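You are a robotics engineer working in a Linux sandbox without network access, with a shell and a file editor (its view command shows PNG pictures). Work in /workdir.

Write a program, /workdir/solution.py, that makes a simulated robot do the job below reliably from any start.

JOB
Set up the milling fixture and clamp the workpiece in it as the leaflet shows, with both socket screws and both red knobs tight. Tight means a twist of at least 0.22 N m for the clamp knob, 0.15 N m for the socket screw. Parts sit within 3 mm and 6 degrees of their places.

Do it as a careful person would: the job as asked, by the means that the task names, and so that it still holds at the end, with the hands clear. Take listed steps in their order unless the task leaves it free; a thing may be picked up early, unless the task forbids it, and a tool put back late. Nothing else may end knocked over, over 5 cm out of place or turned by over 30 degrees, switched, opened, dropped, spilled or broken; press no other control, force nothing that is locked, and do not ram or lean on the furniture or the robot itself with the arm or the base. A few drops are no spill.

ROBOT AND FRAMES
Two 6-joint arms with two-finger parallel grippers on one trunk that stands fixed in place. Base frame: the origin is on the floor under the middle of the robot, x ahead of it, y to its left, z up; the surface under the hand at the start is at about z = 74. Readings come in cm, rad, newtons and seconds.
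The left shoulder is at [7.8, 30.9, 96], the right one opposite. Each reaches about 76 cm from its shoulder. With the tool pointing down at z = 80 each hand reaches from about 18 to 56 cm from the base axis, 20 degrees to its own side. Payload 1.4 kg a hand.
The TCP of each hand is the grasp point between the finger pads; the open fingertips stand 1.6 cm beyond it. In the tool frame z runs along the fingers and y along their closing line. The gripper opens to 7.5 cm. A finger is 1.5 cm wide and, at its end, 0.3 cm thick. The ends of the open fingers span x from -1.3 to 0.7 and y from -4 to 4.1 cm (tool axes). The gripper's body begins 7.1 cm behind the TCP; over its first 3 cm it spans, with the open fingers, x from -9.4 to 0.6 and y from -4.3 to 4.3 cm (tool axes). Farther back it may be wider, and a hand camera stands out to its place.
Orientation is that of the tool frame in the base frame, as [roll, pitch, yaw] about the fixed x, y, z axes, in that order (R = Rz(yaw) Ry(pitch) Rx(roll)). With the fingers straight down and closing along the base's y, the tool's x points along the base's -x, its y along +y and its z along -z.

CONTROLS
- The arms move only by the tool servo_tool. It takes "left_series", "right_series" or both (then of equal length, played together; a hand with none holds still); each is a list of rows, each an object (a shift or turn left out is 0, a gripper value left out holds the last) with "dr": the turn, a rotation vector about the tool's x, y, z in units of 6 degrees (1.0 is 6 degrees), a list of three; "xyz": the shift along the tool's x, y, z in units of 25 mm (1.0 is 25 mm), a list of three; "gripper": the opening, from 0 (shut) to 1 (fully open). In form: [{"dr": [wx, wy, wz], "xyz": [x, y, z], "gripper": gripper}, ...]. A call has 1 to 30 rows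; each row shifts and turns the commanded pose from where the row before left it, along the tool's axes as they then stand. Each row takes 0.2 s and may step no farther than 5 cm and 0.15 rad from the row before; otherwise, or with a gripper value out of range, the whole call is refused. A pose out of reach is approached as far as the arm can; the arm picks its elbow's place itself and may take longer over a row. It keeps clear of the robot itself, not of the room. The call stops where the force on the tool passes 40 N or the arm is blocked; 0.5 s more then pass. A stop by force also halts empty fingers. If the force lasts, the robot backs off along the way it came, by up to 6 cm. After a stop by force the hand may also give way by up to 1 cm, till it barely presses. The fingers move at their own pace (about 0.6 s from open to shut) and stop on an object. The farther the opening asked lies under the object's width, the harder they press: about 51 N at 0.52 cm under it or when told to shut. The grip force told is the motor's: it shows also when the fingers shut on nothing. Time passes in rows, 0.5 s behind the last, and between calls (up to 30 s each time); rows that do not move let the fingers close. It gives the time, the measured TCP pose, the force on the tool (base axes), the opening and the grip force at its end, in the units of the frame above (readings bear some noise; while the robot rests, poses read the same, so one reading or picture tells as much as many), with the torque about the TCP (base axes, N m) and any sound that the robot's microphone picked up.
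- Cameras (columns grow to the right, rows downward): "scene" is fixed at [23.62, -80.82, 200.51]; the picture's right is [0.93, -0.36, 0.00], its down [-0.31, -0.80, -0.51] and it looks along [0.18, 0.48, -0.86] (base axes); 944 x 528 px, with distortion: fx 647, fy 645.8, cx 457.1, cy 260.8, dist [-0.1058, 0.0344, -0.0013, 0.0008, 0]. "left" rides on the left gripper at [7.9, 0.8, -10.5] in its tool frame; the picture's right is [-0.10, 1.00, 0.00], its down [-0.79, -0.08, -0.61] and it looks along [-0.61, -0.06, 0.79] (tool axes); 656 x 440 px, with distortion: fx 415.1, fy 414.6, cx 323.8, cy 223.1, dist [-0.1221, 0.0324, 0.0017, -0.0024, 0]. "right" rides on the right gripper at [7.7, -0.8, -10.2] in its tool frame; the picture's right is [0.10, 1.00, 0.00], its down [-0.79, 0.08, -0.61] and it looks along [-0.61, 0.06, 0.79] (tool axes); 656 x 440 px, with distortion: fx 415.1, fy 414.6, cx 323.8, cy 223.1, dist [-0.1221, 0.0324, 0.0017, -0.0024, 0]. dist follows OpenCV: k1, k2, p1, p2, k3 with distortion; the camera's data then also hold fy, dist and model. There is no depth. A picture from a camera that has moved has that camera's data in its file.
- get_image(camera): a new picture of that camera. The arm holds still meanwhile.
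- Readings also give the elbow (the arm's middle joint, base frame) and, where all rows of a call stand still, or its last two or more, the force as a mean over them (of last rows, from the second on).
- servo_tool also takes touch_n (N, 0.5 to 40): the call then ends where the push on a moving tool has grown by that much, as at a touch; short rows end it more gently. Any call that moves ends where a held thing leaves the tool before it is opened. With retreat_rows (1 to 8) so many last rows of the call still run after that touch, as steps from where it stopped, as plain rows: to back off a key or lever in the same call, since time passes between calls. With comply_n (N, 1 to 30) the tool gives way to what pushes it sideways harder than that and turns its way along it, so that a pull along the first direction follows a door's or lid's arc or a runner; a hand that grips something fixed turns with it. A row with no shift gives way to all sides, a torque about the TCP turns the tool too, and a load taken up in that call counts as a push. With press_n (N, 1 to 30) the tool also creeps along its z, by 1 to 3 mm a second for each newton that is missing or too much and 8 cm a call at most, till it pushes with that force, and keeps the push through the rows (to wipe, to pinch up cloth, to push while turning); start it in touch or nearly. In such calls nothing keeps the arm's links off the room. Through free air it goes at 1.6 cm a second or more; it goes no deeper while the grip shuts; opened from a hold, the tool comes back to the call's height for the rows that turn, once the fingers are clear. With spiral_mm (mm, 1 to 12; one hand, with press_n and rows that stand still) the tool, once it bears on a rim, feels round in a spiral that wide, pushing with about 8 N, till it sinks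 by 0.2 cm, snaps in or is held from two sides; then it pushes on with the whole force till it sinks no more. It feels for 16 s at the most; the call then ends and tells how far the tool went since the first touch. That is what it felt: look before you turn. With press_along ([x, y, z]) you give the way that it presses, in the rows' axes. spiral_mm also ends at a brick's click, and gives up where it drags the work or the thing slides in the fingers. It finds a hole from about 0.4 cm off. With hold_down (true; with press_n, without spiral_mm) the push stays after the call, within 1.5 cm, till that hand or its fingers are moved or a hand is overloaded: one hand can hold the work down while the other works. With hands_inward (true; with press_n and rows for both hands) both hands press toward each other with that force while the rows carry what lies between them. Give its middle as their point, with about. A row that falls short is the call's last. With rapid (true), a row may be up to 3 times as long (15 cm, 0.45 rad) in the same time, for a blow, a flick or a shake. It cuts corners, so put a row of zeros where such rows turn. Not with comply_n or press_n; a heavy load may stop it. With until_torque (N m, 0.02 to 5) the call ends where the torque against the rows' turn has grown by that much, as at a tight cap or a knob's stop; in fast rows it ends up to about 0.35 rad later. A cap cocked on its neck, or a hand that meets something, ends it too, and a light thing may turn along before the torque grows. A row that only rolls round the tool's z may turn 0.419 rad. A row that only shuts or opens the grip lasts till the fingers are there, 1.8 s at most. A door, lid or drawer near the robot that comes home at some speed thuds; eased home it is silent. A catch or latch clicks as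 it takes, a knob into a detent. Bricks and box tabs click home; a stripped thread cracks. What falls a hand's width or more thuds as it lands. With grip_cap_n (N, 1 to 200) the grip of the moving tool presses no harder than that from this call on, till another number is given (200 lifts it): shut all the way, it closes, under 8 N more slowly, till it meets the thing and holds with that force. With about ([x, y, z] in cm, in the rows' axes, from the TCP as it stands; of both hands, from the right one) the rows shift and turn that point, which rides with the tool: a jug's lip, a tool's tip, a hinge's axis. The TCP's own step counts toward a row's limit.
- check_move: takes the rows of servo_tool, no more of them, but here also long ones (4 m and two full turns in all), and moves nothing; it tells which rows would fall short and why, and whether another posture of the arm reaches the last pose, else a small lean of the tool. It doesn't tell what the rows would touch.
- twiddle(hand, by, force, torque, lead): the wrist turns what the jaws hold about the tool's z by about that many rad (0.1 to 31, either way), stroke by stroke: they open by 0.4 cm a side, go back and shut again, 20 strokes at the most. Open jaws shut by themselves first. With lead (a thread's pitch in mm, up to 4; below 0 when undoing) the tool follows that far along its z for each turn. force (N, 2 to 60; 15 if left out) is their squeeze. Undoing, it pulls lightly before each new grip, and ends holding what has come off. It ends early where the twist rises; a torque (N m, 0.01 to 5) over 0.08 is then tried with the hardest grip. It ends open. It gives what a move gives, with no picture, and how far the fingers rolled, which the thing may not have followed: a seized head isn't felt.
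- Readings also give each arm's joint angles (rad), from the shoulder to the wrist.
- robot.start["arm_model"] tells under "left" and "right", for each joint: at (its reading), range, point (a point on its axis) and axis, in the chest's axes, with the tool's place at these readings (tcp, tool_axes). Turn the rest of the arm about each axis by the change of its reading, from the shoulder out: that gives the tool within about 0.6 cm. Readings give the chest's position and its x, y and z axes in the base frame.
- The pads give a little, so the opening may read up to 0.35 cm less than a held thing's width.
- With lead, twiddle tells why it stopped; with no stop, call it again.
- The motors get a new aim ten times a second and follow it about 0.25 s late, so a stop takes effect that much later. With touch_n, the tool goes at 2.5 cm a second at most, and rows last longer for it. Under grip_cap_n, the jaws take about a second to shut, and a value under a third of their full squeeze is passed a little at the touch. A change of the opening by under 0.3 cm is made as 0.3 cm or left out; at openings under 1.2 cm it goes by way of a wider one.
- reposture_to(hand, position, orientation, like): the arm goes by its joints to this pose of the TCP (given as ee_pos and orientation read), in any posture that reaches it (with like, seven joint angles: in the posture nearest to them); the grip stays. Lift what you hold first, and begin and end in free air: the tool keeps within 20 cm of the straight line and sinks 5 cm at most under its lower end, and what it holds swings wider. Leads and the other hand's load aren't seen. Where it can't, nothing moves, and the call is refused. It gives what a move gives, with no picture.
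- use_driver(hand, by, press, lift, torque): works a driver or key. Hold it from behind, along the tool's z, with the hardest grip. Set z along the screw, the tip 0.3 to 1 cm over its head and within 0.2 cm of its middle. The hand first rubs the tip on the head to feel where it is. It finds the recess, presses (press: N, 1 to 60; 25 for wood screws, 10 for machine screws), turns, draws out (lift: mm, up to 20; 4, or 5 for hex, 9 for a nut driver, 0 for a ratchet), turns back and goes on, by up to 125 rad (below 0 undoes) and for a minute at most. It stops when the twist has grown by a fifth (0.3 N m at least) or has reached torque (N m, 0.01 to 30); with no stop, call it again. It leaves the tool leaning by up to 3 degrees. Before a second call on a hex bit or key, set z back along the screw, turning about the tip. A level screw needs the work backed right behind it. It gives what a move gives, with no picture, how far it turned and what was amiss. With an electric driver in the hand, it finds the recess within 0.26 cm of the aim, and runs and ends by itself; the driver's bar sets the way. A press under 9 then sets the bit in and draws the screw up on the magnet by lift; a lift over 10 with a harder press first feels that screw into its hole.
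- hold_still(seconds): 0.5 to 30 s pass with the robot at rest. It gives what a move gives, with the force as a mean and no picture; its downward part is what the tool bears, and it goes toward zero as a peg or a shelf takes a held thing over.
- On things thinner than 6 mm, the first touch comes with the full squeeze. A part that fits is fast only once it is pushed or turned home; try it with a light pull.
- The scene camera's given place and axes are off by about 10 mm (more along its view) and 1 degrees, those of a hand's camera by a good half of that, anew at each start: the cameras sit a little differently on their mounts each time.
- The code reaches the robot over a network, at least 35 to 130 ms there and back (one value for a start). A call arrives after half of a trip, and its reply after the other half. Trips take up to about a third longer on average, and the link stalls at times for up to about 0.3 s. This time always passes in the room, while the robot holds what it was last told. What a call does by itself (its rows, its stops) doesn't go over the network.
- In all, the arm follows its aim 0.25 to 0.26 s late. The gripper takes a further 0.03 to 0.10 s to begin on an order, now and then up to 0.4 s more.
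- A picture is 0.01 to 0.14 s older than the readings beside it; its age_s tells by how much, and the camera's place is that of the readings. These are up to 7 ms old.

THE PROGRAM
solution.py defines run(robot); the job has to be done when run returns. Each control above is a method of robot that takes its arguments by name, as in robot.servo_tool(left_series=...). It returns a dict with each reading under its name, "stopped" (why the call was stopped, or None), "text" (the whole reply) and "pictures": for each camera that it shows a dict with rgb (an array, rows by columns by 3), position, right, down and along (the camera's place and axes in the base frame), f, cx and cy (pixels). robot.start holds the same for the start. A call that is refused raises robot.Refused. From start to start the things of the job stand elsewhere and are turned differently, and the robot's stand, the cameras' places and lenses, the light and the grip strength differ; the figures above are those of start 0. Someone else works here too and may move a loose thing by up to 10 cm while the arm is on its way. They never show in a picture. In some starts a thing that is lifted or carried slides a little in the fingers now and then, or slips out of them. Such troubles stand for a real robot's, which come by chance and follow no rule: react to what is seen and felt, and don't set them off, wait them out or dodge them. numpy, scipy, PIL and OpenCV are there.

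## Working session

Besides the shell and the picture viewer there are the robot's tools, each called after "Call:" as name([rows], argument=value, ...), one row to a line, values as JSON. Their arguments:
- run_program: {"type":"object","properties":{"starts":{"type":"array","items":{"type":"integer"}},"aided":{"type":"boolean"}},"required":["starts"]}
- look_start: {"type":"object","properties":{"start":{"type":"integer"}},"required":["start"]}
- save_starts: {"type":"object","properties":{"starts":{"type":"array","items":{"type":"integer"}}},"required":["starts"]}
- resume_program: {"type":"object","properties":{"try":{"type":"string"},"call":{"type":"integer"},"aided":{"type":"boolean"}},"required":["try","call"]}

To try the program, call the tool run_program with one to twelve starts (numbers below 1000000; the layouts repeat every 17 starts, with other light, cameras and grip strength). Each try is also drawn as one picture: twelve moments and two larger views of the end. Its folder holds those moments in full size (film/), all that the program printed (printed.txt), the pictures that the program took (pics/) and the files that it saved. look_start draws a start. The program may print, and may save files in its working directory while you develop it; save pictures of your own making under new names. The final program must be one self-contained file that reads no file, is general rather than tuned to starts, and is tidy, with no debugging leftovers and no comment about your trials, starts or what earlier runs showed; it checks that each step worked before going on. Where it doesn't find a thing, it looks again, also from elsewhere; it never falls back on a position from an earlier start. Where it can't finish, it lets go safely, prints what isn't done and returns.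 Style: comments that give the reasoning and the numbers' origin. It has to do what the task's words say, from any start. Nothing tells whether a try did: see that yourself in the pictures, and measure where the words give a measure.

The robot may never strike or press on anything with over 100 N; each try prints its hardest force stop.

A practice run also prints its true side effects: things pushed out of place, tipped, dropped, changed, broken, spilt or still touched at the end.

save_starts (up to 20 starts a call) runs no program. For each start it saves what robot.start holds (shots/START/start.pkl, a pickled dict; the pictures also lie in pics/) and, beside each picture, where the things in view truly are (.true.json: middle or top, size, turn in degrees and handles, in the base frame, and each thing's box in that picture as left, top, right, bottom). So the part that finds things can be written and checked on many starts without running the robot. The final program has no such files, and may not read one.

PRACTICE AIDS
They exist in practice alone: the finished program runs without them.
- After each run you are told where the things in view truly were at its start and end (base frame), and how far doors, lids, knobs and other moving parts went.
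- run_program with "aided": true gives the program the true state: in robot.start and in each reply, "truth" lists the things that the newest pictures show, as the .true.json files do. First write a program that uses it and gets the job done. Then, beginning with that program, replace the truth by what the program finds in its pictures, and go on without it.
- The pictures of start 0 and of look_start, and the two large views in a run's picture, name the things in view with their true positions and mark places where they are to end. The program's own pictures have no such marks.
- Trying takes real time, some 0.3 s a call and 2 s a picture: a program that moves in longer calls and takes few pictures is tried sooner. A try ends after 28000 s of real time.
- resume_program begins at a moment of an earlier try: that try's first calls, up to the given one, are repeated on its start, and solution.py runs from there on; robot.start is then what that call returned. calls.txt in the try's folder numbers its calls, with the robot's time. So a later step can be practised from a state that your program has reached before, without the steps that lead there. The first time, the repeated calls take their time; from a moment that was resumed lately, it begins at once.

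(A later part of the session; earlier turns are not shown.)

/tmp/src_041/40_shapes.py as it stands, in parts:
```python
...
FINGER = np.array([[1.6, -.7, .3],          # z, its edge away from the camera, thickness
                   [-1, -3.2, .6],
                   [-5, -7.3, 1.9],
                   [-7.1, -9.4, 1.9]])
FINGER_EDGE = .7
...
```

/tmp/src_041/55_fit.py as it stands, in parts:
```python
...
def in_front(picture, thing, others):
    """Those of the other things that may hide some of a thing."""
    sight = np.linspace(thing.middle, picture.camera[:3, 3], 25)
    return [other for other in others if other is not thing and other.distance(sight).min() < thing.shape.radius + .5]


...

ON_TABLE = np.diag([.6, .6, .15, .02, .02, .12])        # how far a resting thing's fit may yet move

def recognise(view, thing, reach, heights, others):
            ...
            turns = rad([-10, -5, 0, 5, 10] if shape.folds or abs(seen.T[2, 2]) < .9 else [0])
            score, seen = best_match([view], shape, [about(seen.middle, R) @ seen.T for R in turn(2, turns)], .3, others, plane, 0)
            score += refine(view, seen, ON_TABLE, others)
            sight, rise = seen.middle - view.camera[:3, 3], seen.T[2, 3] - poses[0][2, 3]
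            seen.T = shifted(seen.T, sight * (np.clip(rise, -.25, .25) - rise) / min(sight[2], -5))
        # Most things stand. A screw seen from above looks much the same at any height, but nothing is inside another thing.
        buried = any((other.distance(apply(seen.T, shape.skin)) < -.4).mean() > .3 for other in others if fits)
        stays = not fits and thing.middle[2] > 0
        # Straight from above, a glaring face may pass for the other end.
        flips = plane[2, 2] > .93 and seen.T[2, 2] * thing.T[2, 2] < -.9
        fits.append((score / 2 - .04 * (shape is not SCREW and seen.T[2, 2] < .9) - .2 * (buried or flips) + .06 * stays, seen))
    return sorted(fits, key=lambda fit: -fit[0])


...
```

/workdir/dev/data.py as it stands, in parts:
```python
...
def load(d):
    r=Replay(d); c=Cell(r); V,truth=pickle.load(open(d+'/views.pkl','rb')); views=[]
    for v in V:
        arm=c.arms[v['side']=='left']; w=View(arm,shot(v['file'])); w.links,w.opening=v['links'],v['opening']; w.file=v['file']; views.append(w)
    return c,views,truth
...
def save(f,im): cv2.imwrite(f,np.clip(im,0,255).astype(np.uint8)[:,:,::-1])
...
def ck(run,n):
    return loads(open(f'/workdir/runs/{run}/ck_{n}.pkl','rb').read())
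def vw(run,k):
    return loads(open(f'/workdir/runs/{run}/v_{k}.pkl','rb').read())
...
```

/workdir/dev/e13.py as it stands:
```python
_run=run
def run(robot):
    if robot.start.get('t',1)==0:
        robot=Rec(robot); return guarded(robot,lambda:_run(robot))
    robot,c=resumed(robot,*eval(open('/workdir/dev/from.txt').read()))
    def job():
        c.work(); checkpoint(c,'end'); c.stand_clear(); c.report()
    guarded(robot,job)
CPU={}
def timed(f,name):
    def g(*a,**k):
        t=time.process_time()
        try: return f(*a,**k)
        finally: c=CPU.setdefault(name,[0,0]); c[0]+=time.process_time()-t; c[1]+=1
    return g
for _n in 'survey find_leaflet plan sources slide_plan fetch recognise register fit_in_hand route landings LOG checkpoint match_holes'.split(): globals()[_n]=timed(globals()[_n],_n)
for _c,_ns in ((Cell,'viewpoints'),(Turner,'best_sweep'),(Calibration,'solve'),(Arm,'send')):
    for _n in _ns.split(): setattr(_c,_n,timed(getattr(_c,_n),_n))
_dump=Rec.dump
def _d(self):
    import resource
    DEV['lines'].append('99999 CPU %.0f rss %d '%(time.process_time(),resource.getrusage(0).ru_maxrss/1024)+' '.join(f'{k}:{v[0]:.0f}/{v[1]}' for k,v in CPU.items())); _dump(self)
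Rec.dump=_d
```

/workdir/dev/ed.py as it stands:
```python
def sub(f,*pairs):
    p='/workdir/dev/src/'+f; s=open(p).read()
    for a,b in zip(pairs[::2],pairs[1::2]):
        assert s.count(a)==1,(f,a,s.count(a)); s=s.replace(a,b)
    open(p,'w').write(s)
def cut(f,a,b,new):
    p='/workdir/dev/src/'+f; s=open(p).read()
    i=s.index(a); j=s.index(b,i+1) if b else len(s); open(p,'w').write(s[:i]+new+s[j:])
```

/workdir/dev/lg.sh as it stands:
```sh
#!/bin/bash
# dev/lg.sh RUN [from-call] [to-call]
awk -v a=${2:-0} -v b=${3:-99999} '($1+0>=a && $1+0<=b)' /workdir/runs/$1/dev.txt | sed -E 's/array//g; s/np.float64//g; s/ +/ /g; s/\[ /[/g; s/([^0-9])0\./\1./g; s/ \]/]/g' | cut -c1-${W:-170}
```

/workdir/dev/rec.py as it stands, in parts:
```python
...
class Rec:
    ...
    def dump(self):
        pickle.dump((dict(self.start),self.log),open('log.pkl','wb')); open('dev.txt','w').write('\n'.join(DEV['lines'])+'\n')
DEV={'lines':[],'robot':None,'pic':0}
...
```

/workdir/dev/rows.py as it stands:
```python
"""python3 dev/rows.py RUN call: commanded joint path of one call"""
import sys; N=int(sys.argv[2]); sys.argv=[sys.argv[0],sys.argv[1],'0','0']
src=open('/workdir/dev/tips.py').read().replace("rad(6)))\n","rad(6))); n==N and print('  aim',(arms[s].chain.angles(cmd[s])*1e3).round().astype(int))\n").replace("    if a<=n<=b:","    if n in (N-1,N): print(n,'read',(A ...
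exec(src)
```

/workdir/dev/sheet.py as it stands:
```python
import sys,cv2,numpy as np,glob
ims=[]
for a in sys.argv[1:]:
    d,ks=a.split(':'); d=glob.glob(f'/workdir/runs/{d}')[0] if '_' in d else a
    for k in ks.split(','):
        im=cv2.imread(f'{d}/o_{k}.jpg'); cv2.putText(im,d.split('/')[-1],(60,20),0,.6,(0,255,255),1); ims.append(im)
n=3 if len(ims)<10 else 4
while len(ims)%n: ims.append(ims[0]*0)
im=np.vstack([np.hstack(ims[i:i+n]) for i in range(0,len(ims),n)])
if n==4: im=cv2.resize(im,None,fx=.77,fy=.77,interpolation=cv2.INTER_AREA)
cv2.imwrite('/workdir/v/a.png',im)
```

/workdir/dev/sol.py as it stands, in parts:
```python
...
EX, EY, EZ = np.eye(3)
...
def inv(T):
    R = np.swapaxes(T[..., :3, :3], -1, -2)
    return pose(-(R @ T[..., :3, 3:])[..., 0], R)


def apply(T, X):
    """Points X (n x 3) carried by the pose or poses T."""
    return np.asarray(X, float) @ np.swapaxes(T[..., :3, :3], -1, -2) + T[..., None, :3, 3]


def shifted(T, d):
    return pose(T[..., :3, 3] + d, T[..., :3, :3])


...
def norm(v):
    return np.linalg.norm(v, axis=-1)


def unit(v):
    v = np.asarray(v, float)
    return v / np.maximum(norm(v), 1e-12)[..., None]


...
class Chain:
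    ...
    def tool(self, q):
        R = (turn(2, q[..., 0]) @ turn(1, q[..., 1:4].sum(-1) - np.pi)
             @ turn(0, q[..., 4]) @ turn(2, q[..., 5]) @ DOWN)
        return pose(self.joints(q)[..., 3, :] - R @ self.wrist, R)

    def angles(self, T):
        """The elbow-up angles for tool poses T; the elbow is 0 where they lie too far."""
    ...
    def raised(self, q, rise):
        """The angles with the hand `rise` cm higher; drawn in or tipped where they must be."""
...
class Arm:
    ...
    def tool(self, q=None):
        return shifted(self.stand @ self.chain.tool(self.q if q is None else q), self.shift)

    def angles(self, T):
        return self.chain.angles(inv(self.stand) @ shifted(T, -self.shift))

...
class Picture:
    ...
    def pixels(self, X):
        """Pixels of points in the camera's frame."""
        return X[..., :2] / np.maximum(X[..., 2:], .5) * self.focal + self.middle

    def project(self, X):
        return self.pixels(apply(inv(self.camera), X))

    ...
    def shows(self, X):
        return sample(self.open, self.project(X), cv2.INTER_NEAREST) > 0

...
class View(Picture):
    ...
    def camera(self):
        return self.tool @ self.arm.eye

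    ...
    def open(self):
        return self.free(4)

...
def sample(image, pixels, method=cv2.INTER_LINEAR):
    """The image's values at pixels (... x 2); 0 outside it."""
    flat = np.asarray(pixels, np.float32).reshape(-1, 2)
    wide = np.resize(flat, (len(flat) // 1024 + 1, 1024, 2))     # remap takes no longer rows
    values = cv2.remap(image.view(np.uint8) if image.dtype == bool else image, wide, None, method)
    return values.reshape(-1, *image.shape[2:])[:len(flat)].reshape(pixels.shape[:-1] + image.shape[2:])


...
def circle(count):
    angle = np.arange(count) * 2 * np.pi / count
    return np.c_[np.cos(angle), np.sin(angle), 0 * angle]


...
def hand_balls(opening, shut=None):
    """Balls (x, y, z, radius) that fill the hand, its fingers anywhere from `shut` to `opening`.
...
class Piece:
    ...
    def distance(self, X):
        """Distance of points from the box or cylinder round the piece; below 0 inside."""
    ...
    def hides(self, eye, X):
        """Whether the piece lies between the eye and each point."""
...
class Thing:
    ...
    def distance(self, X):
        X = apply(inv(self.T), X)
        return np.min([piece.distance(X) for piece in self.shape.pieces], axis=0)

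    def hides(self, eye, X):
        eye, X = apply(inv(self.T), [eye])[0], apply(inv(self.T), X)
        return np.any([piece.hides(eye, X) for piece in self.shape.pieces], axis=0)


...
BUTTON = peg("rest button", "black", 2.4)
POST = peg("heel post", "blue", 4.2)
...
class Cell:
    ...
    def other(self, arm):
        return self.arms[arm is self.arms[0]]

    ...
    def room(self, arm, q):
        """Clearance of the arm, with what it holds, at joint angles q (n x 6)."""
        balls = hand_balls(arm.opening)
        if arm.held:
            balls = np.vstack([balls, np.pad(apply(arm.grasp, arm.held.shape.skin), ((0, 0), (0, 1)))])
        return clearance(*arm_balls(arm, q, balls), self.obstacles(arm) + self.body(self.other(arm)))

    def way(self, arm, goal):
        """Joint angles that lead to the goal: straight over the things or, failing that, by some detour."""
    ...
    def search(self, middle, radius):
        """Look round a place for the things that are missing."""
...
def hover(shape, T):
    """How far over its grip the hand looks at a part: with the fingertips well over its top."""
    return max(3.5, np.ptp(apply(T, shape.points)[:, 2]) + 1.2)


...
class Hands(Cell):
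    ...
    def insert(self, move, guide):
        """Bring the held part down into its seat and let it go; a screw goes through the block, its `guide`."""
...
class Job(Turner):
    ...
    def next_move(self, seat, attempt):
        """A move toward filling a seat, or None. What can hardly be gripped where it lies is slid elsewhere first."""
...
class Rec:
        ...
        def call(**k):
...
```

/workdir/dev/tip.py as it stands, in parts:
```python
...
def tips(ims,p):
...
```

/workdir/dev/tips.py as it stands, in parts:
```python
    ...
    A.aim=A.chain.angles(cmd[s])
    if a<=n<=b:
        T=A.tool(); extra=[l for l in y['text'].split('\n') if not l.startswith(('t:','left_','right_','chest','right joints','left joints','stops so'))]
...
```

```bash
cd /workdir; cat > /tmp/p.py <<'EOF'
import sys; sys.path.insert(0,'dev')
from ed import *
sub('55_fit.py','''ON_TABLE = np.diag''','''def wrong_end(view, thing, others):
    """Whether a button or a post is fitted end for end. Bare steel shows poorly against the table, but well on the collar.

    The middle of the collar's face differs from its rim by over 0.9 in log colour where the shank is, else by under 0.6.
    """
    eye = apply(inv(thing.T), [view.camera[:3, 3]])[0]
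    z, ring, colours = 1.2 if eye[2] < 1.2 else thing.shape.height, circle(16), []
    for points in (.25 * ring, .64 * ring[ring @ eye >= 0]):
        X = apply(thing.T, points + z * EZ)
        shown = view.shows(X) & ~np.any([other.hides(view.camera[:3, 3], X) for other in others], 0)
        if shown.mean() < .5 or abs(unit(eye - z * EZ)[2]) < .3:
            return False
        colours.append(np.median(sample(view.image, view.project(X[shown])), 0) + .1 * view.arm.table)
    contrast = norm(np.log(colours[0] / colours[1]))
    return contrast < .4 if eye[2] < 1.2 else contrast > .75


ON_TABLE = np.diag''',
'''        # Straight from above, a glaring face may pass for the other end.
        flips = plane[2, 2] > .93 and seen.T[2, 2] * thing.T[2, 2] < -.9
''','''        if shape in (BUTTON, POST):
            flips = wrong_end(view, seen, in_front(view, seen, others))
        else:       # straight from above, a glaring face may pass for the other end
            flips = plane[2, 2] > .93 and seen.T[2, 2] * thing.T[2, 2] < -.9
''','- .2 * (buried or flips)','- .3 * (buried or flips)')
EOF
python3 /tmp/p.py; W=150 dev/lg.sh 042_start70 640 1200 | grep -vE "poise" | cut -c1-140 | awk 'NR<=42 || NR>=112'
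```

```text
 640 1240 grip miss [-.16 -.1 -.07] opening 1.44
 646 1251 hand .93 [-.06 -.15 1.39] reg 126 .60 [.04 .03 -.13] at [-.06 -.11 1.33] ERR[.04 .12 -.07] y45 t0 #32
 653 1262 probe [-.06 .2 -.54] [. .1 1.5]
 654 1264 down [-.02 .18 .03] [-1.4 -.9 7.1]
 656 1265 hand .64 [-.13 .16 -2.73] reg 0 .00 [.04 .03 -.13] at ERR[.01 .27 -.07] y45 t1 #33
 662 1274 check .70 [-.02 -.11] .00 ERR[-.02 -.11 -.] y45 t0 #34
 662 1274 == ck 662 rest button
 668 1286 sight rest button right cost 3.8 r0 lean 36 q [.01 -. -.] off [.75 2.26 .] ERR[1.63 -6.44 .4] y5 t90 #35
 671 1291 sight rest button right cost 3.8 r0 lean 26 q [.01 -. -.03] off [-1.81 .01 .] ERR[-.93 -8.69 .4] y5 t90 #36
 694 1330 survey utton:.54[6.5 36.1]
 699 1364 sight rest button left cost 19.2 r1 lean 6 q [.56 .56 .4] off [.07 -.15 -.15] ERR[-.13 -.1 -.15] y5 t90 #37
 704 1372 grip miss [-.08 .03 -.03] opening 1.44
 710 1383 hand .44 [-.1 -.04 .13] reg 0 .00 [. . .] at ERR[-.09 -.11 -.06] y0 t90 #38
 712 1386 laid [-.04 .04 . .01 .01 .]
 725 1417 sight rest button right cost 10.3 r0 lean 48 q [.72 .72 .35] off [.13 .05 .19] ERR[-.1 -.11 .18] y0 t90 #39
 731 1427 grip miss [-.08 .02 .04] opening 1.44
 737 1440 hand .00 [. . .] reg 217 .46 [.05 .01 -.17] at [.15 -.17 1.05] ERR[-.06 .03 .15] y-139 t0 #40
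 739 1444 probe [-.06 .07 .01] [-.2 -1.9 4.8]
 740 1447 probe [-.07 .06 .01] [-.8 -1.4 4.5]
 745 1454 hand .00 [. . .] reg 251 .54 [.03 -.01 -.22] at [-.22 .16 1.08] ERR[-.1 .03 .08] y-139 t2 #41
 752 1464 probe [-.07 .07 -.39] [1.6 .2 4.1]
 753 1466 down [-.06 .06 .8] [-3.7 -1. 7.8]
 756 1472 down [-.05 .06 .79] [-1.5 -.5 7.1]
 761 1479 hand .00 [. . .] reg 0 .00 [.03 -.01 -.22] at ERR[-. .08 .12] y-139 t1 #42
 765 1483 hand .00 [. . .] reg 209 .46 [. -.05 -.18] at [-.26 .17 .95] ERR[-.02 .05 .15] y-139 t2 #43
 770 1489 hand .00 [. . .] reg 233 .52 [.04 -.01 -.16] at [.68 -.22 1.03] ERR[-.04 .09 .23] y-139 t1 #44
 771 1492 probe [-.09 .09 .] [-.2 -.7 2.1]
 772 1495 probe [-.08 .1 -.31] [-1.2 -.6 4.6]
 776 1501 hand .00 [. . .] reg 217 .47 [.01 -.04 -.21] at [-.06 .1 1.] ERR[-.03 -.01 .2] y-139 t1 #45
 788 1517 probe [-.15 .43 .18] [-.7 -1.4 3.9]
 789 1520 probe [-.27 .76 .16] [-.1 . 3.8]
 794 1527 hand .00 [. . .] reg 185 .43 [.01 -.06 -.17] at [-.59 .9 1.28] ERR[-.05 -.03 .18] y-140 t2 #46
 803 1537 hand .00 [. . .] reg 221 .52 [.04 -. -.15] at [.59 -.32 .88] ERR[-.04 .07 .18] y-140 t2 #47
 805 1541 probe [-.06 -.3 .22] [-1.1 -.5 4.1]
 806 1544 probe [-.08 .07 -.13] [-2.2 .9 4.3]
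 808 1549 TROUBLE the rest button won't go in
 814 1562 hand .00 [. . .] reg 0 .00 [. -. -.02] at ERR[-.16 -.14 .07] y-45 t90 #48
 816 1566 laid [.06 -. .08 . -. -.]
 826 1582 sight rest button right cost 11.5 r0 lean 48 q [.76 .76 .42] off [.06 .04 .13] ERR[-.08 -.06 .13] y-45 t90 #49
 832 1592 grip miss [.01 . -.02] opening 1.44
 839 1606 hand .00 [. . .] reg 235 .50 [.03 -.01 -.23] at [.2 -.12 1.13] ERR[-.01 -.02 .03] y-138 t0 #50
 849 1620 probe [-.08 .05 -.11] [-1.8 -1.8 5.3]
1131 2100 probe [-.04 . -.1] [-2.2 -1.9 3.]
1132 2103 probe [-.08 -.02 -.62] [-1.3 -1.1 1.1]
1133 2105 down [-.05 -.01 .5] [-3.5 -1. 5.1]
1136 2111 down [-.02 -.01 .47] [-2.3 -2. 5.7]
1141 2118 hand .00 [. . .] reg 0 .00 [.02 -.03 -.22] at ERR[-.02 .03 .06] y-138 t0 #78
1148 2127 check .59 [.04 -.06] .00 ERR[.04 -.06 .] y-136 t0 #79
1148 2127 == ck 1148 tooling ball
1153 2141 sight tooling ball right cost 4.4 r0 lean 35 q [.56 .5 .29] off [.07 .09 -.01] ERR[-.04 .1 -.02] y-49 t0 #80
1159 2151 grip miss [-.22 -.02 -.04] opening 1.44
1165 2163 hand .68 [-.05 -.14 1.07] reg 343 .60 [.07 .03 -.13] at [-.19 -.17 1.17] ERR[.03 .07 -.04] y-49 t0 #81
1173 2172 hand .75 [-.01 .01 .01] reg 305 .61 [.08 .01 -.16] at [.69 .05 1.38] ERR[.04 .09 -.03] y-49 t2 #82
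1174 2175 probe [.04 .12 -.6] [.2 -.2 -.2]
1175 2177 down [.03 .1 .03] [-1.1 -1. 6.3]
1177 2179 hand .74 [-.02 .01 -.28] reg 0 .00 [.08 .01 -.16] at ERR[.07 .11 -.02] y-48 t0 #83
1184 2187 check .13 [. .] .00 ERR[. . -.01] y-48 t0 #84
1187 2193 check .13 [. .] .00 ERR[. . -.01] y-48 t0 #85
1190 2197 check .09 [. .] .00 ERR[. . -.01] y-48 t0 #86
```

```bash
cd /workdir; grep -n "def hand_balls" -B8 -A32 dev/src/*.py | cut -d- -f2- | cut -c1-150; cat > dev/t46.py <<'EOF'
"""t46 RUN ck call...: nearest hand balls to things at those calls"""
import sys; run,CK,calls=sys.argv[1],int(sys.argv[2]),list(map(int,sys.argv[3:])); sys.argv=[sys.argv[0],run,'0','0']
src=open('/workdir/dev/tips.py').read().replace("    if a<=n<=b:","    if n in calls: report(A,n)\n    if a<=n<=b:")
from data import *
C=ck(run,CK)
def report(A,n):
    T=A.tool(); B=hand_balls(A.opening); X=apply(T,B[:,:3]); out=[]
    for t in C.things:
        d=t.distance(X)-B[:,3]; k=d.argmin()
        if d[k]<1.2: out.append(f'{t.shape.name[-6:]}{t.T[:2,3].round(0)} {d[k]:.2f} at {B[k].round(1)}')
    print(n,A.side,'tip',apply(T,[[0,0,1.3]])[0],'z',T[:3,2],'x',T[:3,0],'F',A.force,'\n    '+'\n    '.join(out))
exec(src)
EOF
python3 dev/t46.py 042_start70 662 753 756 1133; python3 dev/sheet.py 042_start70:40,42,78
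```

```text
47-
48-def lowest_corner(R, opening):
49-    """The fingertips' lowest corner, from the TCP, for tool axes R (... x 3 x 3)."""
50-    z, back, thick = FINGER[0]
51-    ends = corners((back, FINGER_EDGE), np.array([-1, 1]) * (opening / 2 + thick), [z]) @ np.swapaxes(R, -1, -2)
52-    return np.take_along_axis(ends, ends[..., 2:].argmin(-2, keepdims=True), -2)[..., 0, :]
53-
54-
dev/src/40_shapes.py:55:def hand_balls(opening, shut=None):
56-    """Balls (x, y, z, radius) that fill the hand, its fingers anywhere from `shut` to `opening`.
57-
58-    Those far from the fingertips are 0.6 cm too large: small turns move them more.
59-    """
60-    balls = []
61-    inner = opening if shut is None else shut
62-    for z in (1.45, 1, .5, 0, -.6, -1.3, -2.1, -3, -4, -5.2, -6.4):
63-        back, thick = (np.interp(-z, -FINGER[:, 0], FINGER[:, k]) for k in (1, 2))
64-        r = thick / 2
65-        for x in np.linspace(back + r, FINGER_EDGE - r, int((FINGER_EDGE - back) / (.45 + 1.2 * r)) + 2):
66-            for y in np.linspace(inner, opening, int((opening - inner) / (1.2 + 2 * r) + .9) + 1) / 2 + r:
67-                balls += [[x, y, z, r], [x, -y, z, r]]
68-    balls += [[*p, 2.1] for p in corners(np.linspace(-7.9, -.8, 4), np.linspace(-4, 4, 5), [-8.6])]
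69-    balls += [[-4.4, 0, z, 4.6] for z in (-13, -16.6)]                      # motor and wrist
70-    balls += [[*(p @ turn(1, rad(37.6)) + [8.6, 0, -11.4]), 1] for p in corners((-.8, .8), (-1.4, 0, 1.4), (-.8, .8))]   # camera
71-    balls += [[x, 0, -12.5, 2] for x in (1.5, 4, 6.5)]                      # its stalk
72-    return np.array(balls)
73-
74-
75-class Piece:
76-    """A convex piece of a thing, with its faces' planes and points along its edges."""
77-
78-    def __init__(self, colour, points, turned=False):
79-        self.colour, self.points, self.turned = colour, np.asarray(points, float), turned
80-        low, high = self.points.min(0), self.points.max(0)
81-        self.middle, self.half = (low + high) / 2, (high - low) / 2
82-        hull = ConvexHull(self.points)
83-        self.planes = np.unique(hull.equations.round(6), axis=0)
84-        # Each row of `edges`: a point, the edge's direction and length there, its two faces' normals.
85-        edges = []
86-        for face, corner in np.argwhere(hull.neighbors > np.arange(len(hull.neighbors))[:, None]):
87-            normals = hull.equations[[face, hull.neighbors[face, corner]], :3]Traceback (most recent call last):
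  File "/workdir/dev/t46.py", line 5, in <module>
    C=ck(run,CK)
  File "/workdir/dev/data.py", line 60, in ck
    return loads(open(f'/workdir/runs/{run}/ck_{n}.pkl','rb').read())
                 ~~~~^^^^^^^^^^^^^^^^^^^^^^^^^^^^^^^^^^^^^^^^
FileNotFoundError: [Errno 2] No such file or directory: '/workdir/runs/<function run at 0x7f4163d35c60>/ck_662.pkl'
```

View /workdir/v/a.png

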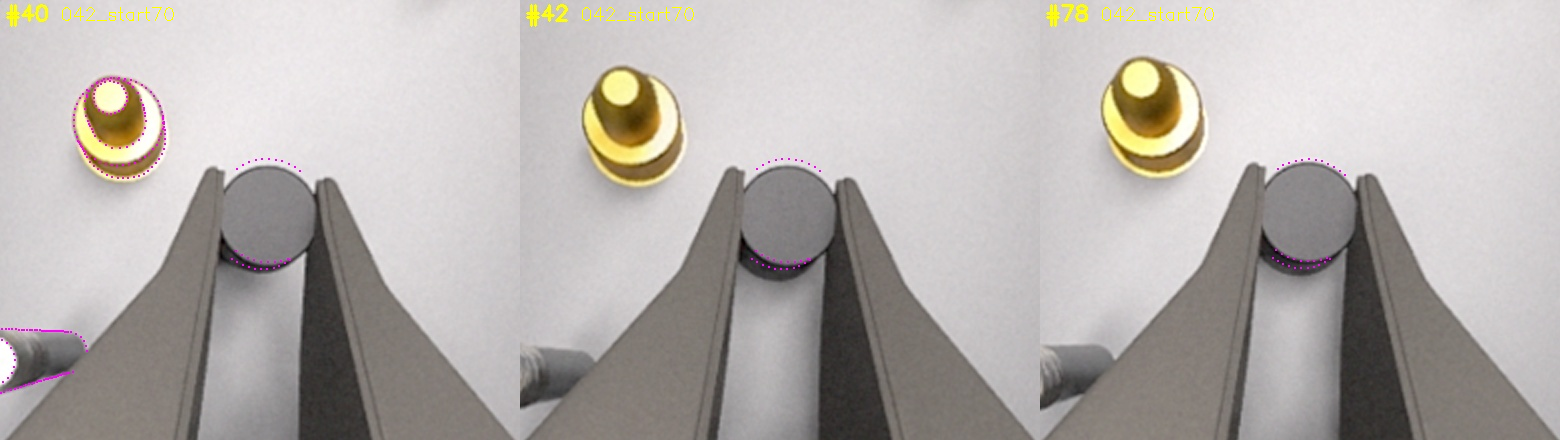

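```bash
cd /workdir; sed -i 's/import sys; run,CK,calls=/import sys; RN,CK,calls=/; s/sys.argv=\[sys.argv\[0\],run,/sys.argv=[sys.argv[0],RN,/; s/C=ck(run,CK)/C=ck(RN,CK)/' dev/t46.py; python3 dev/t46.py 042_start70 662 753 756 1133; sed -n 36,46p dev/src/40_shapes.py; W=150 dev/lg.sh 041_start56 700 900 | grep -E "down|sight|ck" | cut -c1-120
```

```text
753 right tip [ 1.4  -3.72  1.81] z [-0.34  0.59 -0.73] x [-0.36  0.64  0.68] F [-3.7 -1.   7.8] 
    plate[0. 0.] 1.08 at [-0.7  0.9  1.4  0.2]
    stud[ 0. -8.] 0.74 at [-0.1 -1.5 -4.   0.8]
756 right tip [ 1.41 -3.72  1.8 ] z [-0.34  0.59 -0.73] x [-0.36  0.64  0.68] F [-1.5 -0.5  7.1] 
    plate[0. 0.] 1.07 at [-0.7  0.9  1.4  0.2]
    stud[ 0. -8.] 0.75 at [-0.1 -1.5 -4.   0.8]
1133 right tip [ 1.4  -3.71  1.65] z [-0.34  0.58 -0.74] x [-0.37  0.64  0.67] F [-3.5 -1.   5.1] 
    plate[0. 0.] 0.92 at [-0.7  0.9  1.4  0.2]
    stud[ 0. -8.] 0.75 at [-0.1 -1.5 -4.   0.8]
    er pin[-2. -4.] 1.14 at [ 0.5 -0.9  1.4  0.2]


def hand_outline(opening):
    """Convex point clouds that cover what the hand camera sees of the hand."""
    clouds = [corners((-9.4, 1.3), (-6, 6), (-5.9, -9))]
    for side in (-1, 1):
        rings = [corners((back, FINGER_EDGE), side * (opening / 2 + np.array([0, thick])), [z])
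                 for z, back, thick in FINGER]
        clouds += [np.vstack(pair) for pair in zip(rings, rings[1:])]
    return clouds

 710 1313 down [.05 .01 -.01] [-1.2 -2.6 5.9]
 718 1322 check .60 [-.02 .] .00 ERR[-.02 . .05] y177 t0 #31
 718 1322 == ck 718 shoulder pin
 725 1342 sight shoulder pin left cost 2.9 r0 lean 30 q [.71 .71 .38] off [.31 .03 .02] ERR[.25 .07 .07] y-80 t0 #32
 741 1374 down [.14 -.02 .03] [-.9 .8 6.8]
 749 1382 check .77 [-.01 .01] .00 ERR[-.01 .01 .05] y162 t0 #35
 749 1382 == ck 749 rest button
 757 1408 sight rest button right cost 2.8 r0 lean 30 q [.68 .68 .42] off [-.14 .04 .07] ERR[-.22 .16 .07] y179 t0 #36
 774 1438 down [.22 .06 -.08] [-1.4 -2. 6.2]
 782 1447 check .62 [-.02 .] .00 ERR[-.02 . .] y118 t0 #39
 782 1447 == ck 782 rest button
 787 1460 sight rest button right cost 2.9 r0 lean 24 q [.02 -. -.02] off [2.02 3.59 .] ERR[-.65 12.81 .4] y21 t90 #40
 790 1465 sight rest button right cost 2.9 r0 lean 9 q [.01 . -.03] off [-1.89 -.07 .] ERR[-4.56 9.15 .4] y21 t90 #41
 809 1502 sight rest button right cost 10.3 r0 lean 48 q [.79 .79 .34] off [.18 .02 .26] ERR[.16 -.18 .26] y21 t90 #42
 826 1534 down [-.02 .1 .74] [-4.5 -2.1 6.5]
 829 1541 down [.03 .07 .76] [-4.6 -.6 7.5]
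 842 1562 down [.12 .13 .69] [-.3 -.5 7.2]
 845 1568 down [.08 .13 .71] [-1.5 -3. 7.1]
 900 1670 sight rest button right cost 13.8 r0 lean 36 q [.62 .62 .46] off [-. -.06 .26] ERR[.1 -.32 .25] y105 t90 #52
```

```bash
cd /workdir; sed -n 1,35p dev/src/40_shapes.py | grep -n "FINGER" -A3; cat > dev/t47.py <<'EOF'
from data import *
ims=[]
for run_,k in (('042_start70',42),('042_start70',39)):
    v,th=vw(run_,k); im=cv2.resize(v.rgb,None,fx=1.2,fy=1.2); im=(255*(im/255.)**.7).astype(np.uint8)
    for z in np.arange(1.6,-6,-.5):
        back,thick=(np.interp(-z,-FINGER[:,0],FINGER[:,j]) for j in (1,2))
        for s in (-1,1):
            for y,col in ((0,(0,255,0)),(thick,(255,0,0))):
                u=v.pixels(apply(inv(v.arm.eye),[[FINGER_EDGE,s*(v.opening/2+y),z]]))[0]*1.2
                cv2.circle(im,tuple(int(a) for a in u),2,col,-1)
                if s==1 and y: cv2.putText(im,'%.1f'%z,(int(u[0])+4,int(u[1])),0,.35,(255,255,0),1)
    ims.append(im)
save('v/a.png',np.hstack(ims))
EOF
python3 dev/t47.py
```

```text
16:FINGER = np.array([[1.6, -.7, .3],          # z, its edge away from the camera, thickness
17-                   [-1, -3.2, .6],
18-                   [-5, -7.3, 1.9],
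19-                   [-7.1, -9.4, 1.9]])
20:FINGER_EDGE = .7
21:FINGERTIPS = np.array([[.62, -3.9, 1.48], [.62, 3.9, 1.48]])    # the open fingers' corners
22-
23-
24-def level(xy, z=0.):
```

View /workdir/v/a.png

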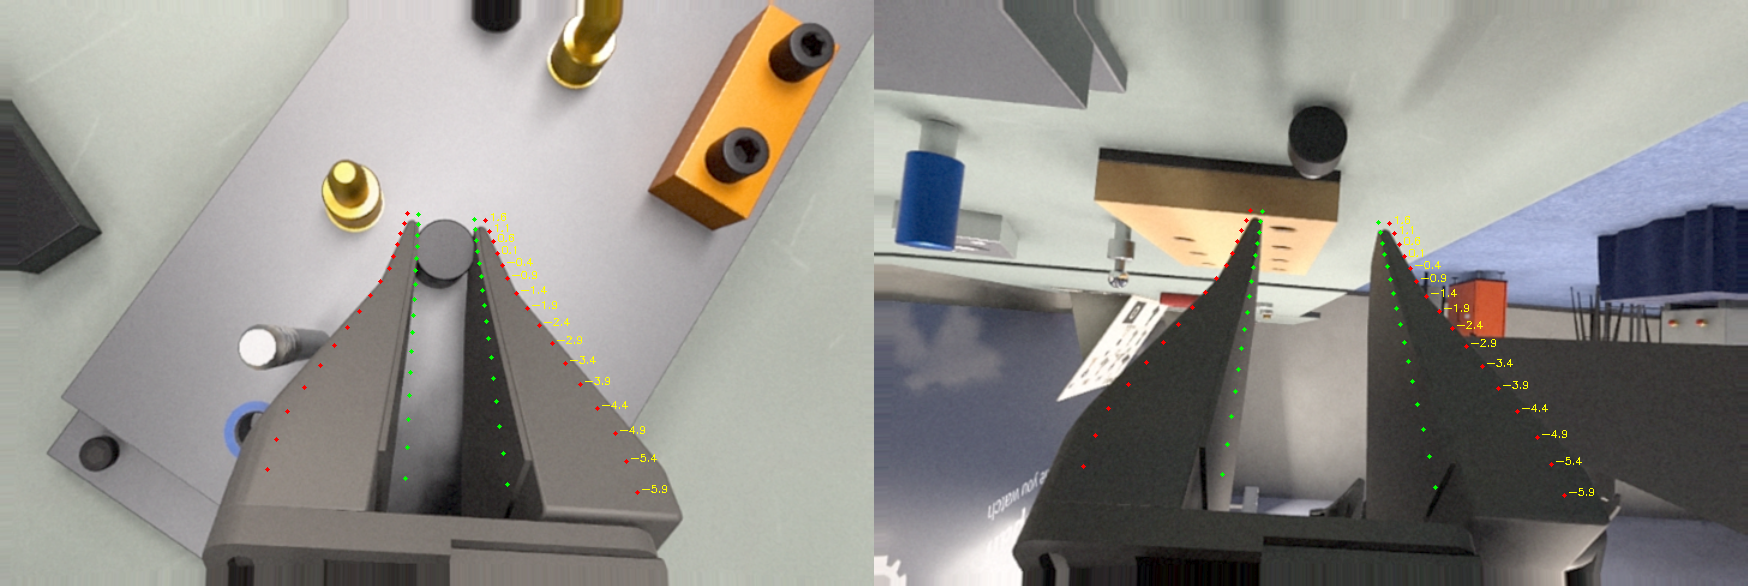

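```bash
cd /workdir; cat > /tmp/p.py <<'EOF'
import sys; sys.path.insert(0,'dev')
from ed import *
sub('40_shapes.py','''                   [-5, -7.3, 1.9],
                   [-7.1, -9.4, 1.9]])''','''                   [-5.2, -7.5, 2.4],
                   [-7.1, -9.4, 2.5]])''',
'np.linspace(back + r, FINGER_EDGE - r,','np.linspace(back + 1.1 * r, FINGER_EDGE - r,',
'''                balls += [[x, y, z, r], [x, -y, z, r]]
''','''                balls += [[x, y, z, r], [x, -y, z, r]]
        if r > .4:      # the outer corner, which large balls round off
            balls += [[FINGER_EDGE - .3, side * (opening / 2 + thick - .3), z, .4] for side in (-1, 1)]
''')
EOF
python3 /tmp/p.py; dev/build.sh dev/rec.py dev/e13.py; cat > dev/t48.py <<'EOF'
"""replan from checkpoints; compare with what the run did"""
from data import *
import glob,re,sys,time
from multiprocessing import Pool
def cases(pat):
    for d in sorted(sum([glob.glob('runs/'+p) for p in pat],[])):
        if not os.path.exists(d+'/dev.txt'): continue
        last=None
        for l in open(d+'/dev.txt'):
            if m:=re.search(r'== ck (\d+) (.*)',l): last=(int(m[1]),m[2]) if m[2] not in ('turn','end','catch') else None
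            if last and (m:=re.search(r'sight .* (?:left|right) (.*) lean',l)): yield d[5:],*last,m[1]; last=None
def one(a):
    run,n,name,old=a; c=ck(run,n); seat=next(s for s in c.seats if not s.part); DEV['plan']='-'
    m=c.next_move(seat,0); return a+(DEV['plan'] if m else 'NONE',)
if __name__=='__main__':
    C=list(cases(sys.argv[1:]))
    with Pool(2) as p: R=p.map(one,C,1)
    pickle.dump(R,open('/tmp/replan.pkl','wb')); n=0
    for run,k,name,old,new in R:
        a,b=old.split(),new.split()
        if a[0]!=b[0] or a[2:]!=b[2:] or (len(a)>1 and abs(float(a[1])-float(b[1]))>1.5): print(run,k,name,'|',old,'->',new)
        else: n+=1
    print(n,'alike')
EOF
time python3 dev/t48.py '041_start5[5-8]' '041_start6*' '042_*' '039_start48' '040_start65'
```

```text
039_start48 884 shoulder pin | cost 18.6 r0 -> snatch 4.7
040_start65 132 far | snatch 4.6 -> cost 2.2 r0
042_start67 1835 strap clamp | cost 9.2 r1 -> cost 7.7 r0
280 alike
real	8m10.679s
user	16m6.932s
sys	0m3.303s
```

```bash
cd /workdir; cat > dev/t49.py <<'EOF'
"""t49 RUN thing: when did it move (truth)"""
import pickle,sys,numpy as np
st,log=pickle.load(open(f'/workdir/runs/{sys.argv[1]}/log.pkl','rb')); n=0; last=None
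for name,k,y in log:
    if isinstance(y,str): continue
    n+=1
    for t in y.get('truth',[]):
        if sys.argv[2] in t['name']:
            v=np.r_[t['centre'][:2],t['yaw']/10]
            if last is None or abs(v-last).max()>.3: print(n,t['centre'],t['yaw'],t['tilt'],'prev seen',seen if last is not None else ''); last=v
            seen=n
EOF
python3 dev/t49.py 042_start69 "plug block"; for r in runs/042_* runs/041_*; do for t in "plug block" "key block" "hex key"; do k=$(python3 dev/t49.py ${r#runs/} "$t" | wc -l); [ $k -gt 1 ] && echo $r $t $k; done; done
```

```text
95 [36.5, 36.6, 75.0] -107.0 0 prev seen 
```

```bash
cd /workdir; W=150 dev/lg.sh 042_start67 1780 1812 | cut -c1-130; python3 dev/tips2.py 042_start67 1800 1803 | cut -c1-130; python3 dev/t46.py 042_start67 1835 1802; echo; W=150 dev/lg.sh 042_start69 975 1058 | grep -v poise | cut -c1-130; echo;  W=150 dev/lg.sh 042_start74 1215 1290 | grep -v poise | cut -c1-130
```

```text
1787 2911 poise 9 [.02 -.07] [.2 -.5 .2] .98
1788 2913 probe [.09 -.24 -.03] [.3 .7 .2]
1789 2916 probe [.1 -.1 -.29] [-.8 -.2 .5]
1791 2921 down [.09 -.05 .03] [-.3 -.2 .9]
1793 2923 hand .00 [. . .] reg 0 .00 [.14 -.09 -.02] at ERR[.23 -.04 -.05] y178 t1 #97
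1800 2931 check .76 [.03 -.01] .00 ERR[.03 -.01 -.] y178 t0 #98
1800 2931 == ck 1800 workpiece
1802 2937 STOPPED stopped in row 20 (left hand): the arm was blocked (hand on something outside); the commanded pose is now the me
1803 2938 TROUBLE travel stopped
1808 2948 sight workpiece left cost 1.6 r0 lean 30 q [.6 .6] off [.28 -.14 .03] ERR[.31 -.1 .03] y178 t0 #99
1801 serv [-1047  1143   700  1009   623 -1871] [1100  698 1054] l 1 [  0.44 -12.05   5.21] [  1 -42  -2  45  28   2] F -2.3 6.97 
1802 serv [-764  967  770  857  -68 -809] [967 770 857] l 30 [ 3.84 -8.84  7.05] [0 0 0 0 0 0] F -0.3 6.97 ow 20 (left hand): the 
1803 repo [-766  969  761  868  -48 -831] [967 770 857] l 0 [ 3.98 -8.71  7.2 ] [  2  -2   8 -11 -20  22] F 1.7 6.97 
1802 left tip [ 3.84 -8.84  7.05] z [ 0.29 -0.38 -0.87] x [ 0.14  0.92 -0.36] F [-2.   1.3 -0.3] 
    stud[ 0. -8.] -0.04 at [ 0.5 -3.7  1.   0.2]

 980 1772 check .53 [-.04 .01] .00 ERR[-.04 .01 -.01] y-5 t0 #56
 980 1772 == ck 980 heel post
 985 1785 sight heel post left cost 1.6 r0 lean 30 q [.7 .64 .44] off [-.07 .03 -.07] ERR[-.04 -. -.07] y40 t0 #57
 990 1794 grip miss [.06 .04 .01] opening 1.49
 996 1803 hand .00 [. . .] reg 198 .53 [.05 .07 .03] at [-.02 .25 1.14] ERR[.08 .32 -.16] y40 t0 #58
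 998 1807 probe [-.1 -.02 -.1] [-2. .3 3.]
 999 1810 probe [-.47 -.02 -.05] [-2.2 .7 2.8]
1003 1816 hand .00 [. . .] reg 202 .54 [.14 .07 .04] at [-.54 -. 1.04] ERR[.05 .26 -.17] y41 t4 #59
1007 1820 hand .00 [. . .] reg 197 .53 [.01 .07 .02] at [.49 -.01 1.01] ERR[.05 .29 -.09] y41 t1 #60
1011 1826 probe [-.08 -.03 -.07] [-1. 1.3 4.2]
1012 1829 probe [-.46 -.39 -.07] [-1.2 .5 3.7]
1017 1836 hand .00 [. . .] reg 201 .54 [.14 .12 -.01] at [-.64 -.64 1.03] ERR[.05 .33 -.17] y41 t4 #61
1022 1841 hand .00 [. . .] reg 202 .54 [.06 .11 .] at [.13 -.16 .56] ERR[.08 .31 -.14] y42 t1 #62
1028 1850 probe [-.3 -.39 -.11] [-1.3 .8 3.1]
1029 1853 probe [-.45 -.52 -.09] [-1.2 .7 4.1]
1033 1858 hand .00 [. . .] reg 209 .56 [.13 .06 .06] at [-.89 -.6 1.04] ERR[.06 .32 -.16] y42 t2 #63
1038 1864 hand .00 [. . .] reg 190 .52 [.03 .06 .04] at [.55 .25 .65] ERR[.11 .34 -.15] y42 t1 #64
1042 1870 probe [.15 .14 -.11] [-1.8 .3 1.7]
1043 1873 probe [-.02 -.11 -.06] [-2.5 .6 2.7]
1048 1880 hand .00 [. . .] reg 197 .52 [.13 .07 .04] at [-.28 -.05 1.25] ERR[.06 .3 -.15] y42 t3 #65
1054 1888 probe [-.3 -.34 -.04] [-1.9 1.6 4.]
1055 1891 probe [-.36 -.85 -.01] [-1. .6 4.1]
1057 1896 TROUBLE the heel post won't go in

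1217 2013 check .66 [-.04 -.] .00 ERR[-.04 -. .] y-113 t0 #64
1217 2013 == ck 1217 rest button
1222 2025 sight rest button left cost 5.9 r0 lean 36 q [.76 .76 .48] off [.27 .08 -.11] ERR[-.13 -.29 -.11] y-111 t0 #65
1228 2035 grip miss [-.04 .05 .07] opening 1.46
1235 2049 hand .81 [-.22 . -.64] reg 237 .51 [-.11 .03 .05] at [-.23 .25 .95] ERR[.16 -.15 -.05] y141 t1 #66
1242 2059 probe [.04 .02 .07] [-2.4 1.4 4.8]
1243 2062 probe [.17 .03 .02] [-3.2 4.1 3.2]
1248 2068 hand .82 [-. -. -.09] reg 224 .52 [-.11 -. .11] at [.63 .19 1.27] ERR[.2 -.2 -.13] y141 t2 #67
1251 2074 probe [.02 -.01 .12] [-1.4 -.1 4.3]
1252 2077 probe [.74 -.18 .09] [-1.1 2. 2.9]
1256 2083 hand .74 [.07 -.1 .65] reg 187 .43 [-.13 .04 .07] at [.87 -.03 1.1] ERR[.15 -.22 -.1] y142 t2 #68
1260 2089 probe [-.12 .08 .1] [-3. 3. 2.2]
1261 2092 probe [.31 -.1 .11] [. 1.2 2.8]
1266 2099 hand .82 [.09 -.12 .94] reg 200 .46 [-.11 .02 .11] at [.5 -.11 1.44] ERR[-.04 -.01 .04] y142 t3 #69
1270 2105 probe [.29 -.13 .2] [-3. .8 4.3]
1271 2108 probe [.66 -.38 .19] [-1.2 .2 3.2]
1275 2114 hand .82 [-.05 .06 -.73] reg 189 .44 [-.12 -. .1] at [1.05 -.15 .94] ERR[.11 -.13 -.06] y143 t3 #70
1280 2119 hand .88 [-.07 .09 -.73] reg 228 .49 [-.12 .02 .12] at [-.02 .01 .72] ERR[.16 -.07 .02] y143 t2 #71
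1284 2125 probe [-.35 .16 .16] [-.9 1.7 3.6]
1285 2128 probe [-.03 -.08 .07] [-.4 .3 1.2]
1288 2133 TROUBLE the rest button won't go in
```

```bash
cd /workdir; python3 dev/rows.py 042_start67 1802 | cut -c1-60 | head -24; cat > /tmp/t.py <<'EOF'
import sys; sys.path.insert(0,'/workdir/dev')
from data import *
c=ck('042_start67',1800); seat=next(s for s in c.seats if not s.part); m=c.next_move(seat,0); arm=m.arm; arm.opening=7
goal=arm.chain.raised(arm.angles(shifted(m.start@m.grip,hover(m.thing.shape,m.thing.T)*EZ)),1.8)
w=np.vstack([arm.goal,c.way(arm,goal)])
for q,r in list(zip(w,c.room(arm,w)))[:14]: print((q*1e3).round().astype(int),apply(arm.tool(q),[[0,-3.6,1.5],[0,3.6,1.5]]).ravel(),round(r,2))
EOF
python3 /tmp/t.py
```

```text
1801 read [-1047  1143   700  1009   623 -1871] aim [-1047  
  aim [-1047  1101   698  1058   639 -1869]
  aim [-1027  1101   733  1015   597 -1836]
  aim [ -992  1092   742  1002   576 -1763]
  aim [ -992  1092   707  1046   576 -1763]
  aim [ -956  1060   700  1072   555 -1690]
  aim [ -920  1029   692  1099   534 -1617]
  aim [ -920  1029   728  1056   534 -1617]
  aim [ -884  1020   735  1045   513 -1544]
  aim [ -848  1011   743  1035   492 -1471]
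  aim [ -812  1001   750  1025   471 -1399]
  aim [ -777   992   758  1014   450 -1326]
  aim [ -777   992   722  1058   450 -1326]
  aim [ -741   970   707  1083   429 -1253]
  aim [ -741   970   744  1039   429 -1253]
  aim [ -698   960   754  1024   403 -1165]
  aim [ -655   950   764  1010   378 -1078]
  aim [-612  940  774  995  353 -990]
  aim [-569  930  784  981  327 -903]
  aim [-526  920  793  966  302 -815]
  aim [-526  998  794  966  302 -815]
  aim [-490 1006  831  908  281 -742]
  aim [-490  929  831  908  281 -742]
  aim [-454  920  840  896  260 -670]
[ -992  1153   732  1070   602 -1908] [ -0.36  -7.29   4.2    1.48 -14.25   4.17] 0.1
[ -992  1153   732  1070   602 -1908] [ -0.36  -7.29   4.2    1.48 -14.25   4.17] 0.1
[ -956  1144   741  1057   581 -1835] [  0.54  -5.94   3.97   3.   -12.69   4.37] 1.07
[ -884  1081   726  1111   539 -1689] [ 2.12 -3.29  6.47  5.75 -9.39  7.68] 2.61
[ -741  1044   756  1070   455 -1397] [ 4.77  1.64  5.78 10.26 -2.3   8.28] 3.0
[ -705  1021   742  1095   434 -1324] [ 5.34  2.79  6.8  11.15 -0.48  9.53] 3.0
[-490  972  791 1023  308 -887] [ 8.54  9.07  5.98 14.8  10.38  9.29] 3.0
[-455  980  829  964  287 -814] [ 9.09 10.05  4.45 15.17 12.11  7.7 ] 3.0
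[-419  972  838  952  266 -741] [ 9.62 11.01  4.45 15.46 13.81  7.61] 3.0
[-383  982  871  897  245 -668] [10.19 11.98  3.04 15.7  15.47  6.06] 2.93
[-276  957  899  858  182 -450] [11.88 14.92  3.35 16.11 20.23  5.76] 3.0
[-240  956  916  831  161 -377] [12.47 15.93  3.03 16.17 21.73  5.16] 3.0
[-25 918 985 727  35  61] [16.02 22.74  4.13 16.02 29.94  4.13] 3.0
[-25 918 985 727  35  61] [16.02 22.74  4.13 16.02 29.94  4.13] 3.0
```

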